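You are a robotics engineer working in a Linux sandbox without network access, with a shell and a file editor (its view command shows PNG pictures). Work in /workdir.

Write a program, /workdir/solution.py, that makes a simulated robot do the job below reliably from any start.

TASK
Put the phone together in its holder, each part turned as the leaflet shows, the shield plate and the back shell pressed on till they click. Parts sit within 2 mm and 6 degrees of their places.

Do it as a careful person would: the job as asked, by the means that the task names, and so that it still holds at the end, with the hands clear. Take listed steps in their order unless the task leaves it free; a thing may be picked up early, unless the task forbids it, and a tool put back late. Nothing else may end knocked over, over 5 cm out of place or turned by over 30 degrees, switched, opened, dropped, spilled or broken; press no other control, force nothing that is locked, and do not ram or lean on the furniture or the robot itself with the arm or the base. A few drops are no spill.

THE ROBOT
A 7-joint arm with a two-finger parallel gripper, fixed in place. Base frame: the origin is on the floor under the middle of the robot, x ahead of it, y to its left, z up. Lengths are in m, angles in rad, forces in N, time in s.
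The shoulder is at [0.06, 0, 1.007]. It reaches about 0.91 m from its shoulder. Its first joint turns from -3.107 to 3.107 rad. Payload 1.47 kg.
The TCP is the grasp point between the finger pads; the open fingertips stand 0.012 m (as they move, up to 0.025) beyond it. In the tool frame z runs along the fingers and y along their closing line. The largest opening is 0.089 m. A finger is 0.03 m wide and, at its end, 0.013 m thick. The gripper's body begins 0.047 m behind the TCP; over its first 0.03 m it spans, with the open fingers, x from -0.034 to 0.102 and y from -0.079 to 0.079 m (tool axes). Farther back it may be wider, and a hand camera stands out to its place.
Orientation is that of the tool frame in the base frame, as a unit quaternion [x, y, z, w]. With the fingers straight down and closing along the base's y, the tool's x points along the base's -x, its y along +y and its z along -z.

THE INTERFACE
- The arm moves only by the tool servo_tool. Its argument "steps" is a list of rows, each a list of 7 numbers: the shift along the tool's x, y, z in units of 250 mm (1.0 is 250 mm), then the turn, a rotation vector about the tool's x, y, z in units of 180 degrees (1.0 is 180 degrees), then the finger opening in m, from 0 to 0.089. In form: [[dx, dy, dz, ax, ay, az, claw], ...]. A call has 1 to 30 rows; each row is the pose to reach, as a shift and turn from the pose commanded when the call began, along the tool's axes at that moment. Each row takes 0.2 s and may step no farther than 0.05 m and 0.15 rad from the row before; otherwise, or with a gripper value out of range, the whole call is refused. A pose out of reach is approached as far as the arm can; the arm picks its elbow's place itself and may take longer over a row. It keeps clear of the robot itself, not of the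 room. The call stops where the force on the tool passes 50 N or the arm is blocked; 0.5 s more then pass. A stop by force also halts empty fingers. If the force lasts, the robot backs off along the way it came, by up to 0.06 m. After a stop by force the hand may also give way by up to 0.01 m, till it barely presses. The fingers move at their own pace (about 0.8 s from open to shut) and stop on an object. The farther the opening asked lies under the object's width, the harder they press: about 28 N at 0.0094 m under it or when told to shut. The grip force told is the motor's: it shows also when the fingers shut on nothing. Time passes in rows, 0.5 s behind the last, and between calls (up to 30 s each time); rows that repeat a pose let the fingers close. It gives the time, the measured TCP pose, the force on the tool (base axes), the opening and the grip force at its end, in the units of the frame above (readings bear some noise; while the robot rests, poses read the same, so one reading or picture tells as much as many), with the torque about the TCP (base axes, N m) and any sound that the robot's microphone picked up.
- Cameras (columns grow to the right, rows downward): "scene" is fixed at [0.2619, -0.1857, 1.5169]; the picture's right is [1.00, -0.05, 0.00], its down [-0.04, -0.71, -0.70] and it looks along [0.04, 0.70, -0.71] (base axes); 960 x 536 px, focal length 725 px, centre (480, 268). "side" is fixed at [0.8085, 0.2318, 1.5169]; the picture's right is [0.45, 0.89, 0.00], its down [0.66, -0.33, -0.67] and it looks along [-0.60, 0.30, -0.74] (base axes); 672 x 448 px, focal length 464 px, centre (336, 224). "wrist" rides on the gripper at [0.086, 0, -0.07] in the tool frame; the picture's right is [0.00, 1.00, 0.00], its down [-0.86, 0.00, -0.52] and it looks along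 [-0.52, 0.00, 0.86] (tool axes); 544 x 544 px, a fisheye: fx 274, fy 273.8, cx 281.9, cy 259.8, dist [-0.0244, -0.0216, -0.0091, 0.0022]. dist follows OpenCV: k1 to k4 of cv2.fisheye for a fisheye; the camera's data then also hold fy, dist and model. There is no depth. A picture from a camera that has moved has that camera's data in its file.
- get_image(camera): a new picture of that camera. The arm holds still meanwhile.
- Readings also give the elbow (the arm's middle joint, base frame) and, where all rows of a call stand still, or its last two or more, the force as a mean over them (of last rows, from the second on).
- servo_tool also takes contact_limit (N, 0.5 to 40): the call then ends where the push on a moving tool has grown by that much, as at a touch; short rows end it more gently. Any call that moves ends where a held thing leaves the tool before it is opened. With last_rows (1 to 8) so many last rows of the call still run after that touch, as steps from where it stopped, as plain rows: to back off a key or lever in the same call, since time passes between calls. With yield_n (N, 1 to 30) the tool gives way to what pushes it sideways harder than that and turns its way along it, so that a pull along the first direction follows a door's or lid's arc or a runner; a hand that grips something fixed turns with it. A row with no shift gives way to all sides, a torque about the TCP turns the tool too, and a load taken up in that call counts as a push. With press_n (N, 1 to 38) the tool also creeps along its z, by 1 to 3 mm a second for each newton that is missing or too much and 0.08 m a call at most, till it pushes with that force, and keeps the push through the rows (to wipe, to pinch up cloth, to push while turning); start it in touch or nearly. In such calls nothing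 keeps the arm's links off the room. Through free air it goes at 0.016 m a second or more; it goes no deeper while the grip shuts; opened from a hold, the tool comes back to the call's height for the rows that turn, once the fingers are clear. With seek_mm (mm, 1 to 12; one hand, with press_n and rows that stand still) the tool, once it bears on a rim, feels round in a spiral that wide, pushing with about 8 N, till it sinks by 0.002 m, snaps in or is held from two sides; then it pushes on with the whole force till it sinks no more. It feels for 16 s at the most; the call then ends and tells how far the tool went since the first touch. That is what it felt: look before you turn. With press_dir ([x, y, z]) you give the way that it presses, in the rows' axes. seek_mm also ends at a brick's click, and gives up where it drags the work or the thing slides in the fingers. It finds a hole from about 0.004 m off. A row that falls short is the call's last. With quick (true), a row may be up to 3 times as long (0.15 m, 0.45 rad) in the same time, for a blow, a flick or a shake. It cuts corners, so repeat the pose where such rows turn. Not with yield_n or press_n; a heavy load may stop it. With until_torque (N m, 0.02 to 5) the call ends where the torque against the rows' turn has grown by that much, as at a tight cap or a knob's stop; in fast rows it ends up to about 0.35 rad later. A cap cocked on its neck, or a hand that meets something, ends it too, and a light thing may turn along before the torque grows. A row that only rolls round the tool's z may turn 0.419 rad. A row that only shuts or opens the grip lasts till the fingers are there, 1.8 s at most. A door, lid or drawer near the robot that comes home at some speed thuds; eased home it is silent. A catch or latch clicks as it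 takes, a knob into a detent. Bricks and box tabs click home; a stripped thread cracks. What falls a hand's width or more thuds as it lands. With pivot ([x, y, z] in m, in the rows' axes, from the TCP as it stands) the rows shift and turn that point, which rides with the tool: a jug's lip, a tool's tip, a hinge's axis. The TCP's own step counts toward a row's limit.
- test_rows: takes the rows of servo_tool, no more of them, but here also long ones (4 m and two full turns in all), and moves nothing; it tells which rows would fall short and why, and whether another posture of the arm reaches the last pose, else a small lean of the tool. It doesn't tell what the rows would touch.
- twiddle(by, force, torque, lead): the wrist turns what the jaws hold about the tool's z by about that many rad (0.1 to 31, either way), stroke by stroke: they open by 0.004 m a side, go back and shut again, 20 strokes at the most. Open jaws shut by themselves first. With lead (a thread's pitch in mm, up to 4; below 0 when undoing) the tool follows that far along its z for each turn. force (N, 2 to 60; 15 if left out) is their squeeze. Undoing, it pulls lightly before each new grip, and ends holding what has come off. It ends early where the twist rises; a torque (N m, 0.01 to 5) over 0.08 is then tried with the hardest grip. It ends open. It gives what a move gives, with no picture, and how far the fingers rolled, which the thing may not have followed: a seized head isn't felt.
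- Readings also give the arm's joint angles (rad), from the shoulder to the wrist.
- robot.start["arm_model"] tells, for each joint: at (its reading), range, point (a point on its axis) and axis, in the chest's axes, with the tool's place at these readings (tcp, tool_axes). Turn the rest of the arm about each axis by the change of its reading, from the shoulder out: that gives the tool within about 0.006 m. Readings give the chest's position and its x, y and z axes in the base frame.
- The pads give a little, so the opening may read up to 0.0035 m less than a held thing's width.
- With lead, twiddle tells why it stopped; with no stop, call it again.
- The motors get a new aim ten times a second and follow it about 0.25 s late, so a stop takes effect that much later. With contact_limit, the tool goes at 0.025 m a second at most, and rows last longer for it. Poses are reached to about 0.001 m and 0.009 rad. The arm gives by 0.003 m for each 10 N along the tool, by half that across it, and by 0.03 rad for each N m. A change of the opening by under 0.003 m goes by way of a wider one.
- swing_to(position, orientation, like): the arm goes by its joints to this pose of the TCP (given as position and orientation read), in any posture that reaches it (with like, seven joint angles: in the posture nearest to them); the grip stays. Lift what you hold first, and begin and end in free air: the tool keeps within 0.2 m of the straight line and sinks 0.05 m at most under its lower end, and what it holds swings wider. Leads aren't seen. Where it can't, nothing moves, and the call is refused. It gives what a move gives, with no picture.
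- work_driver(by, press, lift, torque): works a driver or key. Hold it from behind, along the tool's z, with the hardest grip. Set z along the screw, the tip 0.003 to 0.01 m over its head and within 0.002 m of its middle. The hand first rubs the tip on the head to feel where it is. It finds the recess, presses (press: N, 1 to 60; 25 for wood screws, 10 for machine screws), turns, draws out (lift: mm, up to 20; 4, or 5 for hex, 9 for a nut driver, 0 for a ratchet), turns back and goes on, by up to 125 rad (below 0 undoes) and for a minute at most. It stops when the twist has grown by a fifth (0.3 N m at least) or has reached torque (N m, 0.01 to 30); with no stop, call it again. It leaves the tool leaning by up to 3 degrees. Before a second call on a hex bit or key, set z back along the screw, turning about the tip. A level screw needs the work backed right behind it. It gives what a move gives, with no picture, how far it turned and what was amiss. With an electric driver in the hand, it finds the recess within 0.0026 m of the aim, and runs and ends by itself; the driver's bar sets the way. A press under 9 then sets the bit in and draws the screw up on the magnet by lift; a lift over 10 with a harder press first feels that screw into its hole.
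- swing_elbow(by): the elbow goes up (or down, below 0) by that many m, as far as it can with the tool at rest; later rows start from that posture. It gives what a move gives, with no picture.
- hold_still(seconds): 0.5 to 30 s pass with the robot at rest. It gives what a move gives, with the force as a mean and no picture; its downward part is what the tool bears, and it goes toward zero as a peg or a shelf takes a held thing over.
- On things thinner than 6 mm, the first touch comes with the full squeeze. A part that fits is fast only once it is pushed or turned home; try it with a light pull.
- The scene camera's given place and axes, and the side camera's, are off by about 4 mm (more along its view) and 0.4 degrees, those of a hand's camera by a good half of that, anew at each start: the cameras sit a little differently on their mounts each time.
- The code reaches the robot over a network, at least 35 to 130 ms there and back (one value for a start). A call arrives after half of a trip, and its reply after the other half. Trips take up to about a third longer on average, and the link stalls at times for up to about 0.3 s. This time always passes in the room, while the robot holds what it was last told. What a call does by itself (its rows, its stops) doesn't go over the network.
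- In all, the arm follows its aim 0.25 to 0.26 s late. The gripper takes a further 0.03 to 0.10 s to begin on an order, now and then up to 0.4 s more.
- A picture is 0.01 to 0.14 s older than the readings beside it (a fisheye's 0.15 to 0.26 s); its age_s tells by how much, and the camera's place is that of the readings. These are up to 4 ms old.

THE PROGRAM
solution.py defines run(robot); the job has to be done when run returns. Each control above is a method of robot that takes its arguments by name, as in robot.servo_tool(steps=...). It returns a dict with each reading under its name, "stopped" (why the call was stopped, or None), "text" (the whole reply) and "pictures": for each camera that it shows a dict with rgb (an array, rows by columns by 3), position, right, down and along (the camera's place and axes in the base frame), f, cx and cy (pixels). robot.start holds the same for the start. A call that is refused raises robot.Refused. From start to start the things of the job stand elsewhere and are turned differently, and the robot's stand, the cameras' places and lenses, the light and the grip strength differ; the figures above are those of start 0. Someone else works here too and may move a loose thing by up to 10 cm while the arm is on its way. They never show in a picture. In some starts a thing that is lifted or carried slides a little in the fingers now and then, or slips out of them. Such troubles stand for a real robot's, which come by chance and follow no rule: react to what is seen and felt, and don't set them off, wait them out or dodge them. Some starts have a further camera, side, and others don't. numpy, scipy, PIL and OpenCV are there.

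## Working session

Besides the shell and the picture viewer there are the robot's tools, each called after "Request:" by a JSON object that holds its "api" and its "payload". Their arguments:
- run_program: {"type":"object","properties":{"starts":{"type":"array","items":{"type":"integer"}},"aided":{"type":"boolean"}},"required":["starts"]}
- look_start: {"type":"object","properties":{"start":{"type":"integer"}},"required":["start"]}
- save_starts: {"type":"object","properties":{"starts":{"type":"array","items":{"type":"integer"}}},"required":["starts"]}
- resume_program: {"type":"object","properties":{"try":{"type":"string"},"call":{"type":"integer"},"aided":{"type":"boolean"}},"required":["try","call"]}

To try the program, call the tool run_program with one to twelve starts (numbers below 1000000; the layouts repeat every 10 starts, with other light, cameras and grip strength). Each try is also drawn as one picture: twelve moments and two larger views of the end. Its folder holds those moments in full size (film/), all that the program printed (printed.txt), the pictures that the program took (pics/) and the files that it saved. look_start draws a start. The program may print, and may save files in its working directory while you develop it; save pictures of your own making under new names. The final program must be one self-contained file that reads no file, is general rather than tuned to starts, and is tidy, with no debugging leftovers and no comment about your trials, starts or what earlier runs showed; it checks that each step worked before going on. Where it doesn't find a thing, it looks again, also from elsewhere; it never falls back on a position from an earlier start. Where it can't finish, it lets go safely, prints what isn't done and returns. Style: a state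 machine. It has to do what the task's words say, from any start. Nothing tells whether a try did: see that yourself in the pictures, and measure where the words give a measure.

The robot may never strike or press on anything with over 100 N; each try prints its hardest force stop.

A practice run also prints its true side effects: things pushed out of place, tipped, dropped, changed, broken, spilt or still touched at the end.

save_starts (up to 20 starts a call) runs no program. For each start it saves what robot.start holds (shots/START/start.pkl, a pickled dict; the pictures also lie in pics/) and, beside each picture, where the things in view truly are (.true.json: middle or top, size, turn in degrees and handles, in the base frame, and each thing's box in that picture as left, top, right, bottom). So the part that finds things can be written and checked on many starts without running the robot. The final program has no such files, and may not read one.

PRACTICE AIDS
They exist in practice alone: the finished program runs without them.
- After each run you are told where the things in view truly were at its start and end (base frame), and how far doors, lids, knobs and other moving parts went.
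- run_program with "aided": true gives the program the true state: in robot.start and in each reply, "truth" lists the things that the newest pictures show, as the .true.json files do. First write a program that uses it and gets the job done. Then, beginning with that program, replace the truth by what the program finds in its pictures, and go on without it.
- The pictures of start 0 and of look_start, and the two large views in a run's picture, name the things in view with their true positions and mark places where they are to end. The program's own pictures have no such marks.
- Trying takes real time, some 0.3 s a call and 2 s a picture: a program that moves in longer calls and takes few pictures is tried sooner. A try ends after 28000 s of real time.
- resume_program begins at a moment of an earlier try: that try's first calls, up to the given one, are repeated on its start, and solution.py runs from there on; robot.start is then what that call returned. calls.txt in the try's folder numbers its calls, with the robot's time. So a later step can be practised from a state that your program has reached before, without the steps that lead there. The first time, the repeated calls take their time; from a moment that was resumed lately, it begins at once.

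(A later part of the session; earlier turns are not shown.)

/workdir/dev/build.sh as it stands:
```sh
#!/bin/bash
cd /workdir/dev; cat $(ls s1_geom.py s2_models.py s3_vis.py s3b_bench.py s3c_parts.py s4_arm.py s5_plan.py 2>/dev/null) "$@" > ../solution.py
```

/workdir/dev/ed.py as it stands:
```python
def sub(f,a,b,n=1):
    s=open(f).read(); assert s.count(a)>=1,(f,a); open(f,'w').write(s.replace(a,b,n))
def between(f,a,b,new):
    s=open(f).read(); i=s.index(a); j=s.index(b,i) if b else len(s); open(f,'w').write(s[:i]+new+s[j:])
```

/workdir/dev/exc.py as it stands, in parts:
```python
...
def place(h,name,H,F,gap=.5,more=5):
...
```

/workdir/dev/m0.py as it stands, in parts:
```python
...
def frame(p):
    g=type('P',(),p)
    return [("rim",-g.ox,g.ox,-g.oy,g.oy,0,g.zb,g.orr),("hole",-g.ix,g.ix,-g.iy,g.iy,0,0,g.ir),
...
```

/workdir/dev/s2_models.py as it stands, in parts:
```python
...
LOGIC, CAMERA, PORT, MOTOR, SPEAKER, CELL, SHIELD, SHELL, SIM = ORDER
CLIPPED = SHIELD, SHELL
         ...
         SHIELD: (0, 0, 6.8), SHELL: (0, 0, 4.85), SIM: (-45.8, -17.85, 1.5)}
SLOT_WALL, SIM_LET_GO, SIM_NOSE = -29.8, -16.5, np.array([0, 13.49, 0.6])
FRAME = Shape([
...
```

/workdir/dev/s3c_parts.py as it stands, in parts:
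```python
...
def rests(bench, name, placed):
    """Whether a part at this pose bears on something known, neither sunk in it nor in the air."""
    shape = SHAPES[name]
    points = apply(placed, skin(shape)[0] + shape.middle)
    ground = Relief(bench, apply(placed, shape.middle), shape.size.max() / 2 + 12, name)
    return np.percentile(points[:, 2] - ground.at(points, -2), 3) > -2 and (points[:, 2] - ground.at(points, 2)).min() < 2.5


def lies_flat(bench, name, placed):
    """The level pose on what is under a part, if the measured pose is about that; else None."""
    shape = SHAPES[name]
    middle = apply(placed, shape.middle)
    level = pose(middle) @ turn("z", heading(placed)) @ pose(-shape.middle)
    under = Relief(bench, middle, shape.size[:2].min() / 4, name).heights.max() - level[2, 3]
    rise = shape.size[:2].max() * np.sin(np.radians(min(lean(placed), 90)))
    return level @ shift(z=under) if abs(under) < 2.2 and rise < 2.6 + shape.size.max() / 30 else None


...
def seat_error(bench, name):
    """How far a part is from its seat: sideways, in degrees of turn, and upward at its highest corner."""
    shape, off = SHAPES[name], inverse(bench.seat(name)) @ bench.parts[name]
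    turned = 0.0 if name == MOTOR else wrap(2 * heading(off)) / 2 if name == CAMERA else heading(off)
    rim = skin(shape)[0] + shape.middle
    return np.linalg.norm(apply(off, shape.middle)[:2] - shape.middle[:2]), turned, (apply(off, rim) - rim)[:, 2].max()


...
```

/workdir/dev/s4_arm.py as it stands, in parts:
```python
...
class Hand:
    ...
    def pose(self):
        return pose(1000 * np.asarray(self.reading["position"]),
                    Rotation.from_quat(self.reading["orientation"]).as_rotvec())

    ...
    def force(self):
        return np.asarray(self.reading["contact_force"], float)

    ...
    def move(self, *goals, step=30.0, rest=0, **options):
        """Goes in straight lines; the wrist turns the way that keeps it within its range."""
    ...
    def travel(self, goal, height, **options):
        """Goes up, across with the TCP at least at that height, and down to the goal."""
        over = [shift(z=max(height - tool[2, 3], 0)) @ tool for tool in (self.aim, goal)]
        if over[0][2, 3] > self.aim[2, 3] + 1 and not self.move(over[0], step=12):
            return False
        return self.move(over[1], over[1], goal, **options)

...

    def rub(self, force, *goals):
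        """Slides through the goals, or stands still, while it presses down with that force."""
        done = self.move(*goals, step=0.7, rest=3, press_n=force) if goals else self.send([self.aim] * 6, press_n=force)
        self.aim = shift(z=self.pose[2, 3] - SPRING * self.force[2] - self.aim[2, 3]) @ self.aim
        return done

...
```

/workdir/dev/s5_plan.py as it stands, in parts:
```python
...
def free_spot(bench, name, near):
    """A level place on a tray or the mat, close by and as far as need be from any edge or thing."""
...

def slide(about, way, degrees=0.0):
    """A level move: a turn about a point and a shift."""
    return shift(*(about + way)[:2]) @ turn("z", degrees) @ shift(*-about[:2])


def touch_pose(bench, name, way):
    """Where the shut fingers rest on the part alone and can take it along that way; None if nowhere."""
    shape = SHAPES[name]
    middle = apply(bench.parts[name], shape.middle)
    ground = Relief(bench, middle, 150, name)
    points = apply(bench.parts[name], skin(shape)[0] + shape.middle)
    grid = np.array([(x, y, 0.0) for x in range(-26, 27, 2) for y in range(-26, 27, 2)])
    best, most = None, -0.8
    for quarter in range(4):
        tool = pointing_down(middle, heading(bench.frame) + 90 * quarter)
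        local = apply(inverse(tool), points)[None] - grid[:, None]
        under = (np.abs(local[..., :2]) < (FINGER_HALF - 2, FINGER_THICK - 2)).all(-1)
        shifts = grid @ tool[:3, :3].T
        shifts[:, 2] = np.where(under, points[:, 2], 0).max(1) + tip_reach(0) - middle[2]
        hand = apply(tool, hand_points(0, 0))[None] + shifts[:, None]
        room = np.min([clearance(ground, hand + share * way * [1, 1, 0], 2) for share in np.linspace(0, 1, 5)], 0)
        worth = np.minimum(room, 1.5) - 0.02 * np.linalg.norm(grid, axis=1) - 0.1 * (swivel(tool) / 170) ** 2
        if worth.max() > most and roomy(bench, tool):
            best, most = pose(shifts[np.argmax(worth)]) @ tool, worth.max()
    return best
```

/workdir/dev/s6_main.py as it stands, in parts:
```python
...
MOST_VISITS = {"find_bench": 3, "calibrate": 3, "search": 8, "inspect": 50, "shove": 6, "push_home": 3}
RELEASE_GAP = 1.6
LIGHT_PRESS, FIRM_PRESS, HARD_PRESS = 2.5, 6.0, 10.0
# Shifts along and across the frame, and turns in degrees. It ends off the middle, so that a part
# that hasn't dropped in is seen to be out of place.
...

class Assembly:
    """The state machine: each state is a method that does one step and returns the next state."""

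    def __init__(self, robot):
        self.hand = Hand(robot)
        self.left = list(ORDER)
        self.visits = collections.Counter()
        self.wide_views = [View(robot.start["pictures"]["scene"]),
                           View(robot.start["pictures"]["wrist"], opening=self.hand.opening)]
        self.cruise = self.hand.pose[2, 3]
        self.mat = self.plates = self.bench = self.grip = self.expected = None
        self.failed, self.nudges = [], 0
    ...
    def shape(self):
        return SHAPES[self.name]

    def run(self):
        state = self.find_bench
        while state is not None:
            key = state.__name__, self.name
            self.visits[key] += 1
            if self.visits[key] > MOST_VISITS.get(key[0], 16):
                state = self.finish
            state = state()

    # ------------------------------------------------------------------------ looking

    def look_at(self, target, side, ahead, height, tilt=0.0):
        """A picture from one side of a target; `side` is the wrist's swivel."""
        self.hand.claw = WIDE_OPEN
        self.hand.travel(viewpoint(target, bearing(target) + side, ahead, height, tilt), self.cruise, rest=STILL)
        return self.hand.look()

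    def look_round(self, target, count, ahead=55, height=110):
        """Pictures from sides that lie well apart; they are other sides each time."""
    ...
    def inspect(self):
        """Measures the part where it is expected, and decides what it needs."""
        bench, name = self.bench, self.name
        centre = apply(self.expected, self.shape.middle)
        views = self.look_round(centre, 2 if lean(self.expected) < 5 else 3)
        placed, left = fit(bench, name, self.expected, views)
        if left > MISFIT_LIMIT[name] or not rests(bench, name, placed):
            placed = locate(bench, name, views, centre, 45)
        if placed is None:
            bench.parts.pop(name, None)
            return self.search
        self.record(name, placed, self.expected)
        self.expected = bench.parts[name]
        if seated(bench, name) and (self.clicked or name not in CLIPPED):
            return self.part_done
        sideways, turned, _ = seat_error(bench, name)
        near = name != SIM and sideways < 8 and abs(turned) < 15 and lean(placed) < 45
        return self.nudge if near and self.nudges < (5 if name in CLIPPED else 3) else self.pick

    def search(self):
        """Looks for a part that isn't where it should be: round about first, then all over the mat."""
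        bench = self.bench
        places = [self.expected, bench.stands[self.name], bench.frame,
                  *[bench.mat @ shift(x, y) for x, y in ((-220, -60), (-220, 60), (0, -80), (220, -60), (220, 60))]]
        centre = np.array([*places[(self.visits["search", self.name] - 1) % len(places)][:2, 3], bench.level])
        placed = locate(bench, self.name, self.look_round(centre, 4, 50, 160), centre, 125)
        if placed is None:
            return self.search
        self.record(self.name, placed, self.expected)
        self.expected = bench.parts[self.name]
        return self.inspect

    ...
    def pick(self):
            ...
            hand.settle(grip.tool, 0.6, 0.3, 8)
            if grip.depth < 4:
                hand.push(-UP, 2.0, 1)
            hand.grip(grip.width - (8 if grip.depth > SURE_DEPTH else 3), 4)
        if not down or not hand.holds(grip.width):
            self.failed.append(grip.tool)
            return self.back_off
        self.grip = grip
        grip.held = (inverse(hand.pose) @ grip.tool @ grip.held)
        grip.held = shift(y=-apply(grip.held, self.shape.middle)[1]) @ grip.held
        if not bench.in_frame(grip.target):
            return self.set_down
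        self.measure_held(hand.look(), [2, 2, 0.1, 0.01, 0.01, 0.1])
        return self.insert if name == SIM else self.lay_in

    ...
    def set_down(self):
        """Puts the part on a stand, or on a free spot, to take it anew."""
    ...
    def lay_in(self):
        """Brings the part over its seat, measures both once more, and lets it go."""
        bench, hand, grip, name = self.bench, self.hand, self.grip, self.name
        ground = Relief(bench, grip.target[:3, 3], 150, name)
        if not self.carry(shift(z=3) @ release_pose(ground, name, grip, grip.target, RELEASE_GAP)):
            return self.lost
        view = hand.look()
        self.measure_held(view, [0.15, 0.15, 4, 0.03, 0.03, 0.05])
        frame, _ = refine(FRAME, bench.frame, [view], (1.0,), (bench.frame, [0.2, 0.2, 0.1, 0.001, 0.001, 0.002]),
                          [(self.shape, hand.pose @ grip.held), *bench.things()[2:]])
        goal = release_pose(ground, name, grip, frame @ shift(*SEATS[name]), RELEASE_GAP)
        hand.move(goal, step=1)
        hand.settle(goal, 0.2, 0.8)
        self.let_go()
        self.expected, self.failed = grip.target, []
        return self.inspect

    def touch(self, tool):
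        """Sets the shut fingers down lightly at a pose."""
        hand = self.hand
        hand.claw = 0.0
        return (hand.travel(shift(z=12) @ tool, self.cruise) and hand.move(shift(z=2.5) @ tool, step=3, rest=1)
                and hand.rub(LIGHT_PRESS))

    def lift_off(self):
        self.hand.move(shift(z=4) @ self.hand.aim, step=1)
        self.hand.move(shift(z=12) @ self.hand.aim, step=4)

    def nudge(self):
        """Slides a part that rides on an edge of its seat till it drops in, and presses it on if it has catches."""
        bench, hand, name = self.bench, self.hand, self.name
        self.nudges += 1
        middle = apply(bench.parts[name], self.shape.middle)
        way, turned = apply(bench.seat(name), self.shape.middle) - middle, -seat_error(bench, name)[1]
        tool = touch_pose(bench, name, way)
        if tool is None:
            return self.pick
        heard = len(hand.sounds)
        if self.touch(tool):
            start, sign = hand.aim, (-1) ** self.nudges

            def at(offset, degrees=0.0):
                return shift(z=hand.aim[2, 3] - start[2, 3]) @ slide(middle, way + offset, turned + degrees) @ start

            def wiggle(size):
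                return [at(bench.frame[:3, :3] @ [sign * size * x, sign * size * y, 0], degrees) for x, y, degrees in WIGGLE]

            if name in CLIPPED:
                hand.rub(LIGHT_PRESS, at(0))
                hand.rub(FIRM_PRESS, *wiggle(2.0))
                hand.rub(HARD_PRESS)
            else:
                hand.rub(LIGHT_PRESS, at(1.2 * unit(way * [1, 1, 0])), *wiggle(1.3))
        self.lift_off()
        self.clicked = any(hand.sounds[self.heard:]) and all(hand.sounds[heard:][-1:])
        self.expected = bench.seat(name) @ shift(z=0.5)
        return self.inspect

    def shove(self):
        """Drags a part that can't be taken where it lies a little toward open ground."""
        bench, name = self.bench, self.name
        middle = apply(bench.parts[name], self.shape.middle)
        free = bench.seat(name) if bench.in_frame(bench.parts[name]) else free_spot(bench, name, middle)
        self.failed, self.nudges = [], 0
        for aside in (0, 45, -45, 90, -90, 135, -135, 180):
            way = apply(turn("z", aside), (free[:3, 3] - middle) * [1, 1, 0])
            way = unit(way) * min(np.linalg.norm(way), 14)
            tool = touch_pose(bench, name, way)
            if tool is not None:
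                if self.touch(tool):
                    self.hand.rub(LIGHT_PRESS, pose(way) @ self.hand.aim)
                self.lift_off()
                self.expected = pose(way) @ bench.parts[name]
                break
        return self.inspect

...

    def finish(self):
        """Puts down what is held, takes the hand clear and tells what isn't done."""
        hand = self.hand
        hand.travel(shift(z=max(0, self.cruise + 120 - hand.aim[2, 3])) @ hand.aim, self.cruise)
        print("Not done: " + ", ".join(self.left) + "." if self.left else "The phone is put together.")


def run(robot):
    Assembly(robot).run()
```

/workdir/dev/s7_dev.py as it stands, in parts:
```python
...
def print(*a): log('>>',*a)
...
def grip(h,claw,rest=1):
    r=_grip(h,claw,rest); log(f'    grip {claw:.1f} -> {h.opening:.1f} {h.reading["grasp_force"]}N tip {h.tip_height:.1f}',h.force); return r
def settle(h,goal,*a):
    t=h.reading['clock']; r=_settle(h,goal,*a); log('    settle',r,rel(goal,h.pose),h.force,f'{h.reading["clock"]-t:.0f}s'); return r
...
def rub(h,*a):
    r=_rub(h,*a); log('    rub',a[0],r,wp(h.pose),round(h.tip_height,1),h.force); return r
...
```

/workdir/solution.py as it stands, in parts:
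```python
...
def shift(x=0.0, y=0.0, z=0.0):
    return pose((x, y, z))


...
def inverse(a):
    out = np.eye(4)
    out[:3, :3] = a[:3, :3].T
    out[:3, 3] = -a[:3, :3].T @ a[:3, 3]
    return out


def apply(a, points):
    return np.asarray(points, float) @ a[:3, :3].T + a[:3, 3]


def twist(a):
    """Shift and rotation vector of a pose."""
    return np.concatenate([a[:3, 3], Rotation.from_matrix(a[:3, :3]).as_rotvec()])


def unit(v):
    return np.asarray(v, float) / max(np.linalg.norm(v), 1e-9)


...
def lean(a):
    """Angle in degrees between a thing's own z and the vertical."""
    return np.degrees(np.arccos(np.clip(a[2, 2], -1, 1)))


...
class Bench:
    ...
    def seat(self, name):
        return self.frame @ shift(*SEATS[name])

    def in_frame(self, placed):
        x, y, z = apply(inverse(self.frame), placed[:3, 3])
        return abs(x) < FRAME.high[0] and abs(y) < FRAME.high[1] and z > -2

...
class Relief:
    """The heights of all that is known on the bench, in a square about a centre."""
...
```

Request:
{"api": "run_program", "payload": {"starts": [100,101,103,104,105,106]}}

```text
start 100: the program ran to its end; ended at 878 s after 411 calls; force stops 0; side effects: none; picture: runs/036_start100/film.png
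truly, at the start (base frame, m): logic board middle [0.143, 0.658, 0.753], turned -49.0 degrees; camera block middle [0.187, 0.601, 0.751], turned -46.0 degrees; port board middle [0.086, 0.616, 0.755], turned -34.0 degrees; coin motor middle [0.094, 0.557, 0.747], turned -21.0 degrees; small loudspeaker middle [0.144, 0.578, 0.752], turned -66.0 degrees; pouch cell middle [0.341, 0.236, 0.756], turned -45.0 degrees; sim carrier middle [0.075, 0.518, 0.746], turned -43.0 degrees; shield plate middle [0.41, 0.303, 0.755], turned -44.0 degrees; back shell middle [0.471, 0.366, 0.756], turned -45.0 degrees; empty phone frame middle [0.283, 0.467, 0.772], turned -45.0 degrees
truly, at the end (base frame, m): logic board middle [0.143, 0.658, 0.753], turned -49.0 degrees; camera block middle [0.187, 0.601, 0.751], turned -46.0 degrees; port board middle [0.086, 0.616, 0.755], turned -34.0 degrees; coin motor middle [0.094, 0.557, 0.747], turned -21.0 degrees; small loudspeaker middle [0.144, 0.578, 0.752], turned -66.0 degrees; pouch cell middle [0.287, 0.462, 0.773], turned -45.0 degrees; sim carrier middle [0.075, 0.518, 0.746], turned -43.0 degrees; shield plate middle [0.282, 0.467, 0.776], turned -45.0 degrees; back shell middle [0.282, 0.467, 0.776], turned -45.0 degrees; empty phone frame middle [0.282, 0.467, 0.772], turned -45.0 degrees
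<find_bench><calibrate>|pou:iplini|shi:iplin*S*Pin*Si|bac:iplinininininiplin*Si<search><search><search><search><search><search><search><search><finish> LEFT ['back shell'] cpu 164

start 101: the program ran to its end; ended at 587 s after 271 calls; force stops 0; side effects: none; picture: runs/036_start101/film.png
truly, at the start (base frame, m): logic board middle [0.132, 0.666, 0.755], turned -43.0 degrees; camera block middle [0.123, 0.597, 0.748], turned -43.0 degrees; port board middle [0.082, 0.62, 0.755], turned -45.0 degrees; coin motor middle [0.083, 0.562, 0.747], turned -69.0 degrees; small loudspeaker middle [0.143, 0.56, 0.755], turned -45.0 degrees; pouch cell middle [0.337, 0.235, 0.756], turned -44.0 degrees; sim carrier middle [0.106, 0.509, 0.751], turned -37.0 degrees; shield plate middle [0.411, 0.298, 0.755], turned -56.0 degrees; back shell middle [0.471, 0.366, 0.756], turned -45.0 degrees; empty phone frame middle [0.283, 0.467, 0.772], turned -45.0 degrees; leaflet middle [0.457, 0.656, 0.873], turned -47.0 degrees
truly, at the end (base frame, m): logic board middle [0.132, 0.666, 0.755], turned -43.0 degrees; camera block middle [0.123, 0.597, 0.748], turned -43.0 degrees; port board middle [0.082, 0.62, 0.755], turned -45.0 degrees; small loudspeaker middle [0.143, 0.56, 0.755], turned -45.0 degrees; pouch cell middle [0.287, 0.462, 0.773], turned -45.0 degrees; sim carrier middle [0.106, 0.509, 0.751], turned -37.0 degrees; shield plate middle [0.282, 0.467, 0.776], turned -45.0 degrees; back shell middle [0.282, 0.467, 0.777], turned -45.0 degrees; empty phone frame middle [0.282, 0.467, 0.772], turned -45.0 degrees
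<find_bench><calibrate>|pou:ipli|shi:iplin*Si|bac:ipli<search><search><search><search><search><search><search>i<search><finish> LEFT ['back shell'] cpu 152

start 103: the program ran to its end; ended at 688 s after 324 calls; force stops 0; side effects: none; picture: runs/036_start103/film.png
truly, at the start (base frame, m): logic board middle [0.142, 0.649, 0.752], turned -64.0 degrees; camera block middle [0.185, 0.601, 0.748], turned -49.0 degrees; port board middle [0.082, 0.62, 0.755], turned -45.0 degrees; coin motor middle [0.057, 0.576, 0.747], turned -46.0 degrees; small loudspeaker middle [0.123, 0.558, 0.751], turned -7.0 degrees; pouch cell middle [0.343, 0.23, 0.756], turned -50.0 degrees; sim carrier middle [0.095, 0.512, 0.755], turned -45.0 degrees; shield plate middle [0.405, 0.299, 0.755], turned -45.0 degrees; back shell middle [0.471, 0.366, 0.756], turned -45.0 degrees; empty phone frame middle [0.283, 0.467, 0.772], turned -45.0 degrees
truly, at the end (base frame, m): logic board middle [0.142, 0.649, 0.752], turned -64.0 degrees; camera block middle [0.185, 0.601, 0.748], turned -49.0 degrees; port board middle [0.082, 0.62, 0.755], turned -45.0 degrees; coin motor middle [0.057, 0.576, 0.747], turned -46.0 degrees; small loudspeaker middle [0.123, 0.558, 0.751], turned -7.0 degrees; pouch cell middle [0.287, 0.462, 0.773], turned -46.0 degrees; sim carrier middle [0.095, 0.512, 0.755], turned -45.0 degrees; shield plate middle [0.282, 0.467, 0.776], turned -45.0 degrees; back shell middle [0.282, 0.467, 0.776], turned -45.0 degrees; empty phone frame middle [0.282, 0.467, 0.772], turned -45.0 degrees
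<find_bench><calibrate>|pou:ipli|shi:iplin*Si|bac:iplini<search><search><search><search><search><search><search>ipip<shove>i<search><finish> LEFT ['back shell'] cpu 160

start 104: the program ran to its end; ended at 639 s after 307 calls; force stops 0; side effects: none; picture: runs/036_start104/film.png
truly, at the start (base frame, m): logic board middle [0.134, 0.672, 0.755], turned -45.0 degrees; camera block middle [0.166, 0.636, 0.748], turned -56.0 degrees; port board middle [0.083, 0.62, 0.755], turned -45.0 degrees; small loudspeaker middle [0.142, 0.58, 0.751], turned -47.0 degrees; pouch cell middle [0.343, 0.229, 0.756], turned -51.0 degrees; sim carrier middle [0.081, 0.566, 0.746], turned -49.0 degrees; shield plate middle [0.405, 0.313, 0.755], turned -47.0 degrees; back shell middle [0.472, 0.366, 0.756], turned -45.0 degrees; empty phone frame middle [0.283, 0.467, 0.772], turned -45.0 degrees; leaflet middle [0.433, 0.662, 0.873], turned -41.0 degrees
truly, at the end (base frame, m): logic board middle [0.134, 0.672, 0.755], turned -45.0 degrees; camera block middle [0.166, 0.636, 0.748], turned -56.0 degrees; port board middle [0.083, 0.62, 0.755], turned -45.0 degrees; small loudspeaker middle [0.142, 0.58, 0.751], turned -47.0 degrees; pouch cell middle [0.288, 0.462, 0.773], turned -45.0 degrees; sim carrier middle [0.081, 0.566, 0.746], turned -49.0 degrees; shield plate middle [0.283, 0.467, 0.776], turned -45.0 degrees; back shell middle [0.283, 0.467, 0.777], turned -45.0 degrees; empty phone frame middle [0.283, 0.467, 0.772], turned -45.0 degrees
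<find_bench><calibrate>|pou:ipli|shi:iplin*S*Pin*Si|bac:ipli<search><search><search><search><search><search><search>i<search><finish> LEFT ['back shell'] cpu 152

start 105: the program ran to its end; ended at 756 s after 345 calls; force stops 0; side effects: none; picture: runs/036_start105/film.png
truly, at the start (base frame, m): logic board middle [0.144, 0.661, 0.754], turned -44.0 degrees; camera block middle [0.175, 0.59, 0.748], turned -39.0 degrees; port board middle [0.081, 0.618, 0.755], turned -40.0 degrees; coin motor middle [0.077, 0.559, 0.747], turned -68.0 degrees; small loudspeaker middle [0.133, 0.57, 0.751], turned -45.0 degrees; pouch cell middle [0.341, 0.236, 0.756], turned -45.0 degrees; sim carrier middle [0.095, 0.512, 0.755], turned -45.0 degrees; shield plate middle [0.402, 0.294, 0.755], turned -42.0 degrees; back shell middle [0.469, 0.37, 0.756], turned -46.0 degrees; empty phone frame middle [0.283, 0.467, 0.772], turned -45.0 degrees; leaflet middle [0.487, 0.664, 0.873], turned -37.0 degrees
truly, at the end (base frame, m): logic board middle [0.144, 0.661, 0.754], turned -44.0 degrees; camera block middle [0.175, 0.59, 0.748], turned -39.0 degrees; port board middle [0.081, 0.618, 0.755], turned -40.0 degrees; coin motor middle [0.077, 0.559, 0.747], turned -68.0 degrees; small loudspeaker middle [0.133, 0.57, 0.751], turned -45.0 degrees; pouch cell middle [0.287, 0.462, 0.773], turned -45.0 degrees; sim carrier middle [0.095, 0.512, 0.755], turned -45.0 degrees; shield plate middle [0.282, 0.467, 0.776], turned -45.0 degrees; back shell middle [0.282, 0.467, 0.776], turned -45.0 degrees; empty phone frame middle [0.282, 0.467, 0.772], turned -45.0 degrees; leaflet middle [0.487, 0.664, 0.873], turned -37.0 degrees; black box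 file middle [0.226, 0.99, 0.92], turned -45.0 degrees
<find_bench><calibrate>|pou:ipli|shi:iplin*Si|bac:iplininininini<search><search><search><search>i<search><search><search><search><finish> LEFT ['back shell'] cpu 158

start 106: the program ran to its end; ended at 727 s after 303 calls; force stops 0; side effects: none; picture: runs/036_start106/film.png
truly, at the start (base frame, m): logic board middle [0.134, 0.672, 0.755], turned -45.0 degrees; camera block middle [0.125, 0.603, 0.748], turned -36.0 degrees; port board middle [0.082, 0.62, 0.755], turned -45.0 degrees; coin motor middle [0.035, 0.573, 0.756], turned -45.0 degrees; small loudspeaker middle [0.179, 0.622, 0.751], turned -41.0 degrees; pouch cell middle [0.34, 0.242, 0.756], turned -42.0 degrees; sim carrier middle [0.08, 0.564, 0.746], turned -52.0 degrees; shield plate middle [0.416, 0.297, 0.755], turned -43.0 degrees; back shell middle [0.471, 0.366, 0.756], turned -45.0 degrees
truly, at the end (base frame, m): logic board middle [0.134, 0.672, 0.755], turned -45.0 degrees; camera block middle [0.125, 0.603, 0.748], turned -36.0 degrees; port board middle [0.082, 0.62, 0.755], turned -45.0 degrees; coin motor middle [0.035, 0.573, 0.756], turned -45.0 degrees; small loudspeaker middle [0.179, 0.622, 0.751], turned -41.0 degrees; pouch cell middle [0.287, 0.462, 0.773], turned -45.0 degrees; sim carrier middle [0.08, 0.564, 0.746], turned -52.0 degrees; shield plate middle [0.282, 0.467, 0.776], turned -45.0 degrees; back shell middle [0.282, 0.467, 0.776], turned -45.0 degrees; empty phone frame middle [0.282, 0.467, 0.772], turned -45.0 degrees; leaflet middle [0.449, 0.667, 0.873], turned -46.0 degrees; black box file middle [0.226, 0.99, 0.92], turned -45.0 degrees
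<find_bench><calibrate>|pou:ipli|shi:iplin*S*Pin*Si|bac:ipli<search>i<search><search>i<search>in*Si<search><search><search><search><finish> LEFT ['back shell'] cpu 193
```

```bash
cd /workdir/runs; for s in 100 105; do echo == $s; awk '/lay_in shield/{p=1} p' 036_start$s/log.txt | grep -v -E "FORCE|settle|grip|plan|^next|^part|>>|^inspect|^pick" | cut -c1-125 | head -$([ $s = 100 ] && echo 62 || echo 34); done; for s in 101 103 104 106; do echo == $s; awk '/lay_in back/{p=1} p' 036_start$s/log.txt | grep -E "fit|ERR|locate|heard" | head -6 | cut -c1-125; done
```

```text
== 100
lay_in shield plate call 108 pic 26 t197
    fit 1 (-0.3,0.1,88.3|0/0) q0.49 [-0.13  0.06  0.04 -0.15  0.29 -0.1 ]
ERR (-0.7364893530428205, -0.04880378556542375, 0.8977967301498575)
    fit 2 (-0.1,-0.2,76.7|1/1) q0.53 [ 0.03  0.12  1.68 -1.27  0.01  0.84]
    SEAT shield plate True [0.13 0.84 2.27] [ 0.03  0.12  1.68 -1.27  0.01  0.84]
nudge shield plate call 121 pic 29 t218
    heard snap 776.7 [-1.4 -0.6  3.1]
    rub 2.5 True (0.1,-0.6,101.3|90/180) 776.7 [-1.4 -0.6  3.1]
    rub 2.5 True (0.1,-0.4,101.3|90/180) 776.7 [ 0.  -0.2  2.9]
    rub 6.0 True (0.1,-0.2,101.3|89/180) 776.7 [ 1.6 -0.6  5.2]
    rub 10.0 True (0.1,-0.2,101.1|89/180) 776.5 [ 0.9 -3.5  9.4]
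    heard pop 787.3 [ 1.5 -0.2  0.5]
    fit 2 (-0.2,-1.0,75.5|0/0) q0.57 [-0.09 -0.69  0.02  0.31 -0.06  0.33]
    SEAT shield plate True [0.69 0.33 0.72] [-0.09 -0.69  0.52  0.31 -0.06  0.33]
nudge shield plate call 136 pic 31 t250
    heard snap 776.7 [-0.1 -0.5  2.4]
    rub 2.5 True (-0.1,-1.5,101.2|90/180) 776.6 [-1.  -0.5  3.1]
    rub 2.5 True (0.1,-1.6,101.2|90/180) 776.6 [ 0.3 -0.8  2. ]
    rub 6.0 True (0.7,0.0,101.1|90/180) 776.5 [-2.9  0.1  6.7]
    rub 10.0 True (0.8,0.1,101.1|90/180) 776.5 [-3.7 -2.8  7.8]
    fit 2 (-0.3,0.1,75.6|0/0) q0.59 [-0.16  0.38  0.12 -0.11 -0.15  0.  ]
    SEAT shield plate True [0.42 0.   0.82] [-0.16  0.38  0.62 -0.11 -0.15  0.  ]
    fit 2 (205.1,61.7,53.3|-0/1) q0.47 [0.18 0.01 0.05 1.22 0.24 0.2 ]
    fit 1 (205.1,61.3,53.2|-1/0) q0.93 [ 0.08 -0.31 -0.   -0.04 -0.04 -0.58]
    fit 1 (204.7,61.6,53.4|-1/0) q0.74 [-0.34  0.34  0.14 -0.1   0.1  -0.58]
lay_in back shell call 169 pic 37 t316
    fit 1 (1.2,-1.5,86.3|0/1) q0.79 [-0.33 -0.15  0.32  1.04 -0.43 -0.19]
ERR (-0.4266396483669763, -1.592744467239167, 0.7615572404010051)
    fit 2 (-0.4,0.1,76.4|2/1) q0.48 [-0.31  0.4   3.27  0.03  0.58  2.3 ]
    SEAT back shell False [0.49 2.3  3.95] [-0.31  0.4   3.27  0.03  0.58  2.3 ]
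nudge back shell call 196 pic 40 t348
    rub 2.5 True (-0.3,-0.7,105.3|90/180) 780.7 [ 0.1 -1.   2.2]
    rub 2.5 True (-0.2,-0.5,105.3|88/180) 780.7 [-0.3 -0.5  3.3]
    rub 6.0 True (-0.6,0.0,105.2|87/180) 780.6 [ 1.1 -1.   5.3]
    rub 10.0 True (-0.8,0.0,105.1|87/180) 780.5 [ 1.  -1.4  9.1]
    fit 2 (-0.6,-0.4,76.3|2/0) q0.62 [-0.52 -0.07  2.77  0.23  0.36  2.05]
    SEAT back shell False [0.51 2.06 3.77] [-0.52 -0.07  3.27  0.23  0.36  2.05]
nudge back shell call 211 pic 42 t380
    rub 2.5 True (0.3,-1.0,105.3|90/180) 780.7 [0.1 0.2 1.4]
    rub 2.5 True (0.4,-1.0,105.3|88/180) 780.7 [-0.7 -0.4  2.1]
    rub 6.0 True (1.1,0.0,105.0|88/180) 780.4 [-2.8 -0.2  6.5]
    rub 10.0 True (1.5,0.4,105.1|88/180) 780.5 [-2.6 -2.3 10.1]
    fit 2 (0.3,0.0,76.3|2/1) q0.63 [0.42 0.34 2.7  0.74 0.17 1.94]
    SEAT back shell False [0.53 1.94 3.74] [0.42 0.34 3.2  0.74 0.17 1.94]
nudge back shell call 226 pic 44 t414
    rub 2.5 True (0.9,-0.6,105.5|90/180) 780.9 [0.  1.4 2.3]
    rub 2.5 True (0.9,-1.2,105.3|88/180) 780.7 [0.2 0.6 2.8]
    rub 6.0 True (-0.4,-0.8,105.1|88/180) 780.5 [ 1.5 -0.7  5.6]
    rub 10.0 True (-0.5,-0.8,104.9|88/180) 780.3 [ 0.  -2.2  9.3]
    fit 2 (-0.5,-0.2,76.2|2/0) q0.62 [-0.37  0.1   2.66 -0.08  0.26  2.09]
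    SEAT back shell False [0.37 2.09 3.48] [-0.37  0.1   3.16 -0.08  0.26  2.09]
nudge back shell call 241 pic 46 t447
    rub 2.5 True (-0.4,-0.6,105.3|90/180) 780.7 [ 0.3 -0.8  2.7]
    rub 2.5 True (-0.6,-1.0,105.3|88/180) 780.7 [-0.5  0.2  3.5]
    rub 6.0 True (0.1,0.4,105.3|88/180) 780.7 [-0.7  0.4  4.9]
    rub 10.0 True (0.1,0.7,105.1|88/180) 780.5 [-3.  -2.  10.6]
    fit 2 (0.1,0.2,76.3|2/1) q0.61 [0.18 0.55 2.71 0.6  0.32 2.14]
    SEAT back shell False [0.56 2.14 3.86] [0.18 0.55 3.21 0.6  0.32 2.14]
nudge back shell call 256 pic 48 t481
    rub 2.5 True (0.1,-0.5,105.3|90/180) 780.7 [1.1 0.6 1.5]
    rub 2.5 True (0.3,-0.8,105.2|88/180) 780.6 [-0.2  0.8  3.7]
    rub 6.0 True (-0.8,-0.8,105.1|88/180) 780.5 [ 1.  -0.4  5.6]
== 105
lay_in shield plate call 95 pic 24 t166
    fit 1 (-0.5,-0.5,90.1|0/1) q0.44 [ 0.02 -0.08  0.59  0.28  0.24  0.09]
ERR (-0.9873994105303754, -0.7598117792748935, -0.7373702013206294)
    fit 2 (-0.5,-2.5,77.6|-0/0) q0.50 [-0.43 -2.03  1.99  0.06  0.21 -0.14]
    SEAT shield plate False [ 2.07 -0.14  2.23] [-0.43 -2.03  1.99  0.06  0.21 -0.14]
nudge shield plate call 134 pic 27 t208
    heard snap 777.1 [0.7 0.  3.8]
    rub 2.5 True (-0.6,-1.3,101.7|90/180) 777.1 [0.7 0.  3.8]
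    rub 2.5 True (-0.6,-0.7,101.2|90/180) 776.6 [-0.6  0.9  0.7]
    rub 6.0 True (-0.8,0.4,101.0|90/180) 776.4 [ 1.8 -0.1  6. ]
    rub 10.0 True (-0.9,0.5,100.9|90/180) 776.3 [ 0.6 -0.5 10.1]
    fit 2 (-0.6,-0.6,76.1|-1/1) q0.64 [-0.51 -0.17 -0.02  0.6  -0.34 -0.73]
    SEAT shield plate True [ 0.55 -0.73  1.09] [-0.51 -0.17  0.48  0.6  -0.34 -0.73]
    fit 2 (199.8,63.0,54.0|-2/1) q0.45 [0.07 0.11 0.24 0.7  0.31 0.21]
    fit 1 (200.1,62.4,53.8|-2/0) q0.92 [ 0.25 -0.49 -0.01 -0.05 -0.01 -0.34]
    fit 1 (200.0,63.0,53.9|-2/0) q0.70 [ 0.19 -0.03  0.09 -0.01  0.1  -0.03]
lay_in back shell call 166 pic 33 t269
    fit 1 (-0.9,-1.4,83.3|-0/2) q0.75 [-0.13 -0.16 -0.46  1.61 -0.53 -0.63]
ERR (-0.4337523984838003, 0.5060739838787303, 1.838550384443483)
    fit 2 (-0.4,-0.5,76.8|3/1) q0.46 [-0.38  0.01  3.14 -0.47  0.85  2.7 ]
    SEAT back shell False [0.36 2.7  4.31] [-0.38  0.01  3.14 -0.47  0.85  2.7 ]
nudge back shell call 186 pic 36 t296
    rub 2.5 True (-0.6,-0.7,105.3|90/180) 780.7 [ 0.7 -0.9  2.9]
    rub 2.5 True (-0.6,-0.6,105.3|87/180) 780.7 [ 0.2 -0.6  3.1]
    rub 6.0 True (-0.6,0.1,105.0|87/180) 780.4 [ 0.6 -1.   7.4]
    rub 10.0 True (-0.8,0.1,104.9|87/180) 780.3 [ 1.1 -2.3  9.5]
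    fit 2 (-0.3,-0.9,77.0|3/0) q0.60 [-0.28 -0.48  2.86 -0.16  0.25  2.75]
    SEAT back shell False [0.54 2.75 3.71] [-0.28 -0.48  3.36 -0.16  0.25  2.75]
nudge back shell call 201 pic 38 t327
    rub 2.5 True (-0.5,-0.6,105.4|90/180) 780.8 [-0.5 -0.6  3.3]
    rub 2.5 True (-0.8,-0.4,105.4|87/180) 780.8 [0.8 0.2 2.7]
    rub 6.0 True (-0.5,0.9,105.5|87/180) 780.9 [-2.5 -0.9  6.4]
    rub 10.0 True (-0.4,1.2,104.8|87/180) 780.2 [-3.1 -2.7 10.1]
    fit 2 (0.3,-0.1,77.0|3/0) q0.61 [ 0.33  0.39  2.87 -0.14  0.25  2.58]
== 101
    fit 1 (-0.7,0.2,83.1|-0/2) q0.81 [-0.17 -0.24 -0.27  1.58 -0.54 -0.43]
ERR (-1.8206356267213155, -0.524911350943583, 0.6244756134482681)
    fit 2 (-0.2,-0.4,74.9|0/1) q0.48 [-0.06 -0.21  1.65  0.18  0.52 -0.2 ]
    locate back shell None
    locate back shell None
    locate back shell None
== 103
    fit 1 (-1.8,-1.0,83.2|-0/1) q0.73 [-0.29  0.03 -0.45  0.84 -0.46 -0.33]
ERR (0.22089734477855227, 1.5077726774388305, -0.7577107238647489)
    fit 2 (-0.6,-0.3,74.9|0/0) q0.43 [-0.29 -0.05  1.68 -0.24  0.15  0.08]
    fit 2 (-0.2,-0.1,73.2|0/1) q0.56 [ 0.06  0.2  -0.54 -0.84  0.89 -0.11]
    locate back shell None
    locate back shell None
== 104
    fit 1 (-0.5,-1.4,85.7|-0/2) q0.83 [ 0.09 -0.19 -0.89  1.42 -0.45 -0.32]
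ERR (-0.2208176681087508, 1.1558862820876987, -0.7673858839174259)
    fit 2 (0.2,0.1,74.8|0/1) q0.44 [ 0.    0.02  1.33 -0.43  0.5   0.09]
    locate back shell None
    locate back shell None
    locate back shell None
== 106
    fit 1 (0.1,-1.6,84.6|-0/0) q0.75 [ 0.09 -0.07 -0.19  0.51 -0.2  -0.2 ]
ERR (-1.3933532028281626, -1.1438614088673278, 1.0798278374644519)
    fit 2 (0.2,-1.7,76.1|1/2) q0.66 [ 0.37 -1.04  2.97  0.18  2.23  1.19]
    locate back shell None
    locate back shell (-0.3,-2.1,75.5|1/1)
    fit 2 (0.3,-1.0,76.5|3/4) q0.80 [ 0.6   1.17  1.05 -4.86  0.89  1.79]
```

```bash
cd /workdir/runs && for s in 100 101 103 104 105 106; do echo == $s; awk '/lay_in back/{exit} 1' 036_start$s/log.txt | grep -E "ERR|SEAT|heard|settle" | sed -e 's/SEAT pouch cell/C/;s/SEAT shield plate/S/' -e 's/\(\.[0-9][0-9]\)[0-9]*/\1/g' | awk '/settle/{printf "[%s %s] ",$2,$NF; next} /heard/{printf "*%s@%s ",$2,$3; next} /ERR/{printf "\n%s ",$0;next} {sub(/\[[^]]*\]/,""); gsub(/ +/," "); printf "%s ",$0}'; echo; done
```

```text
== 100
[False 6s] [True 4s] 
ERR (1.64, -0.75, 1.88)  C False [ 2.98 0.28 2.88 0.21 -3.84 0.46]  C True [-0.2 -0.19 0.38 0.28 -0.4 0.08] [True 1s] [True 0s] 
ERR (-0.73, -0.04, 0.89)  S True [ 0.03 0.12 1.68 -1.27 0.01 0.84] *snap@776.7 *pop@787.3  S True [-0.09 -0.69 0.52 0.31 -0.06 0.33] *snap@776.7  S True [-0.16 0.38 0.62 -0.11 -0.15 0. ] [True 2s] 
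== 101
[True 0s] [True 4s] 
ERR (-1.66, -0.14, 1.49)  C True [-0.05 0.04 0.22 0.16 0. -0.08] [True 0s] [True 16s] 
ERR (0.38, -0.39, 0.00)  S False [-0.14 0.14 1.76 -1.49 0.23 0.16] *snap@776.6  S True [-0.4 -0.19 0.6 0.22 -0.17 0.49] [True 3s] 
== 103
[True 5s] [True 20s] 
ERR (-0.45, 0.19, 1.82)  C True [ 0.32 -0.05 0.31 0.3 0.33 -1.04] [True 3s] [True 5s] 
ERR (-0.45, 0.13, -0.79)  S True [-0.05 0.02 1.93 -0.94 -0.03 -0.59] *snap@776.6  S True [-0.57 -0.12 0.44 0.13 -0.13 -0.34] [True 2s] 
== 104
[True 0s] [True 15s] 
ERR (0.19, -0.59, 0.20)  C True [-0.05 0.28 0.79 0.59 -0.13 -0.78] [False 6s] [True 11s] 
ERR (-1.70, 0.35, 1.57)  S False [-0.09 0.47 2.09 -0.88 0.22 1.35] *snap@777.0 *pop@787.0  S True [-0.44 -0.35 0.32 0.21 -0.58 0.26] *snap@776.4  S True [-0.24 0.35 0.88 -1.14 0.25 0.04] [True 4s] 
== 105
[False 6s] [True 2s] 
ERR (0.37, 0.04, 0.00)  C True [-0.48 0.11 0.61 0.49 -0.39 -0.32] [True 5s] [True 20s] 
ERR (-0.98, -0.75, -0.73)  S False [-0.43 -2.03 1.99 0.06 0.21 -0.14] *snap@777.1  S True [-0.51 -0.17 0.48 0.6 -0.34 -0.73] [True 2s] 
== 106
[True 3s] [True 4s] 
ERR (1.31, -0.31, -0.63)  C True [-0.69 -0.48 0.18 -0.02 0.24 0.05] [True 2s] [True 1s] 
ERR (-0.93, -1.10, -0.64)  S True [-0.24 -0.08 1.67 -1.05 -0.21 -0.74] *snap@776.7 *pop@786.7  S True [-0.52 0.2 0.1 -0.13 -0.3 -0.54] *snap@776.4  S True [ 0.08 0.55 0.16 -0.15 -0.52 -0.42] [True 2s] 
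```

```bash
cd /workdir/dev && python3 - <<'EOF'
from ed import *
M='s6_main.py'
between('s3c_parts.py','    return np.percentile(points[:, 2] - ground.at(points, -2)','\n\n\ndef lies_flat','''    sunk = -np.percentile(points[:, 2] - ground.at(points, -2), 3)
    return sunk < 2 + SHELL_HOLLOW * (name == SHELL) and (points[:, 2] - ground.at(points, 2)).min() < 2.5''')
sub('s2_models.py','SLOT_WALL, SIM_LET_GO','SHELL_HOLLOW = 3.0\nSLOT_WALL, SIM_LET_GO')
between('s5_plan.py','def slide(about','def touch_pose','')
sub('s5_plan.py','def touch_pose(bench, name, way):','def touch_pose(bench, name, way, along=0.0):')
sub('s5_plan.py','''    middle = apply(bench.parts[name], shape.middle)
    ground = Relief(bench, middle, 150, name)
    points = apply(bench.parts[name], skin''','''    middle = apply(bench.parts[name], shape.middle + [along, 0, 0])
    ground = Relief(bench, middle, 150, name)
    points = apply(bench.parts[name], skin''')
between(M,'    def nudge(self):','    def shove(self):','''    def nudge(self):
        """Slides a part that rides on an edge of its seat till it drops in, and presses it on if it has catches."""
        bench, hand, name = self.bench, self.hand, self.name
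        way = (apply(bench.seat(name), self.shape.middle) - apply(bench.parts[name], self.shape.middle)) * [1, 1, 0]
        tool = touch_pose(bench, name, way, PRESS_SPOTS[self.nudges] if name == SHIELD else 0)
        self.nudges += 1
        if tool is None:
            return self.pick
        heard = len(hand.sounds)
        wiggle = (-1) ** self.nudges * np.array(WIGGLE) @ bench.frame[:3, :2].T
        if self.touch(tool):
            if name in CLIPPED:
                hand.rub(LIGHT_PRESS, way)
                hand.rub(FIRM_PRESS, *2.0 * wiggle)
                hand.rub(HARD_PRESS)
            else:
                hand.rub(LIGHT_PRESS, way + 1.2 * unit(way), *(way + 1.3 * wiggle))
        self.lift_off()
        self.clicked = any(hand.sounds[self.heard:]) and all(hand.sounds[heard:][-1:])
        self.expected = bench.seat(name) @ shift(z=0.5)
        return self.inspect

''')
sub(M,'self.hand.rub(LIGHT_PRESS, pose(way) @ self.hand.aim)','self.hand.rub(LIGHT_PRESS, way)')
between(M,'# Shifts along and across','\n\n\nclass Assembly','''PRESS_SPOTS = (0, 0, -35, 35, 0, -35, 35, 0)
# Shifts along and across the frame. It ends off the middle, so that a part that hasn't dropped in
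# is seen to be out of place.
WIGGLE = [(0, 1), (0, -1), (0, 0), (1, 0), (-1, 0), (0, 0), (0.7, 0.7)]''')
between('s4_arm.py','    def rub(self','        self.aim = shift(z=self.pose','''    def rub(self, force, *offsets):
        """Slides through level offsets from here, or stands still, while it presses down with that force."""
        done = self.move(*[pose(offset) @ self.aim for offset in offsets or [(0, 0, 0)]], step=0.7, rest=5, press_n=force)
''')
between(M,'        sideways, turned, _ = seat_error(bench, name)\n        near','\n    def search','''        sideways, turned, _ = seat_error(bench, name)
        most_turn, most_nudges = {SHIELD: (15, len(PRESS_SPOTS)), SHELL: (1.5, 3), SIM: (0, 0)}.get(name, (15, 3))
        near = sideways < 8 and abs(turned) < most_turn and lean(placed) < 45
        return self.nudge if near and self.nudges < most_nudges else self.pick
''')
between(M,'        grip.held = (inverse(hand.pose) @ grip.tool @ grip.held)','        if not bench.in_frame(grip.target):','''        off = twist(inverse(hand.pose) @ grip.tool)
        grip.held = pose(off[:3] * [1, 0, 1], off[3:] * [0, 1, 0]) @ grip.held
''')
sub(M,'[2, 2, 0.1, 0.01, 0.01, 0.1])','[2, 2, 0.1, 0.01, 0.01, 0.1 if name == SIM else SQUARED])')
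sub(M,'[0.15, 0.15, 4, 0.03, 0.03, 0.05])','[0.15, 0.15, 4, 0.03, 0.03, SQUARED])')
sub(M,'RELEASE_GAP = 1.6\n','RELEASE_GAP, SQUARED = 1.6, 0.0003\n')
sub(M,'hand.settle(goal, 0.2, 0.8)','hand.settle(goal, 0.25, 0.8)')
between(M,'            state = state()\n','\n    # ------------------------------------------------------------------------ looking','''            try:
                state = state()
            except self.hand.robot.Refused as refusal:
                print(f"The robot refused a move: {refusal}")
                state = self.report if state == self.finish else self.finish
''')
between(M,'    def finish(self):','\n\ndef run(robot)','''    def finish(self):
        """Puts down what is held and takes the hand clear."""
        hand = self.hand
        if self.grip is not None:
            self.grip.target = free_spot(self.bench, self.name, hand.aim[:3, 3])
            self.set_down()
        hand.travel(shift(z=max(0, self.cruise + 120 - hand.aim[2, 3])) @ hand.aim, self.cruise)
        return self.report

    def report(self):
        print("Not done: " + ", ".join(self.left) + "." if self.left else "The phone is put together.")
''')
EOF
./build.sh s6_main.py s7_dev.py; python3 -c "
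import ast;ast.parse(open('/workdir/solution.py').read())"
```

```text
(no output)
```

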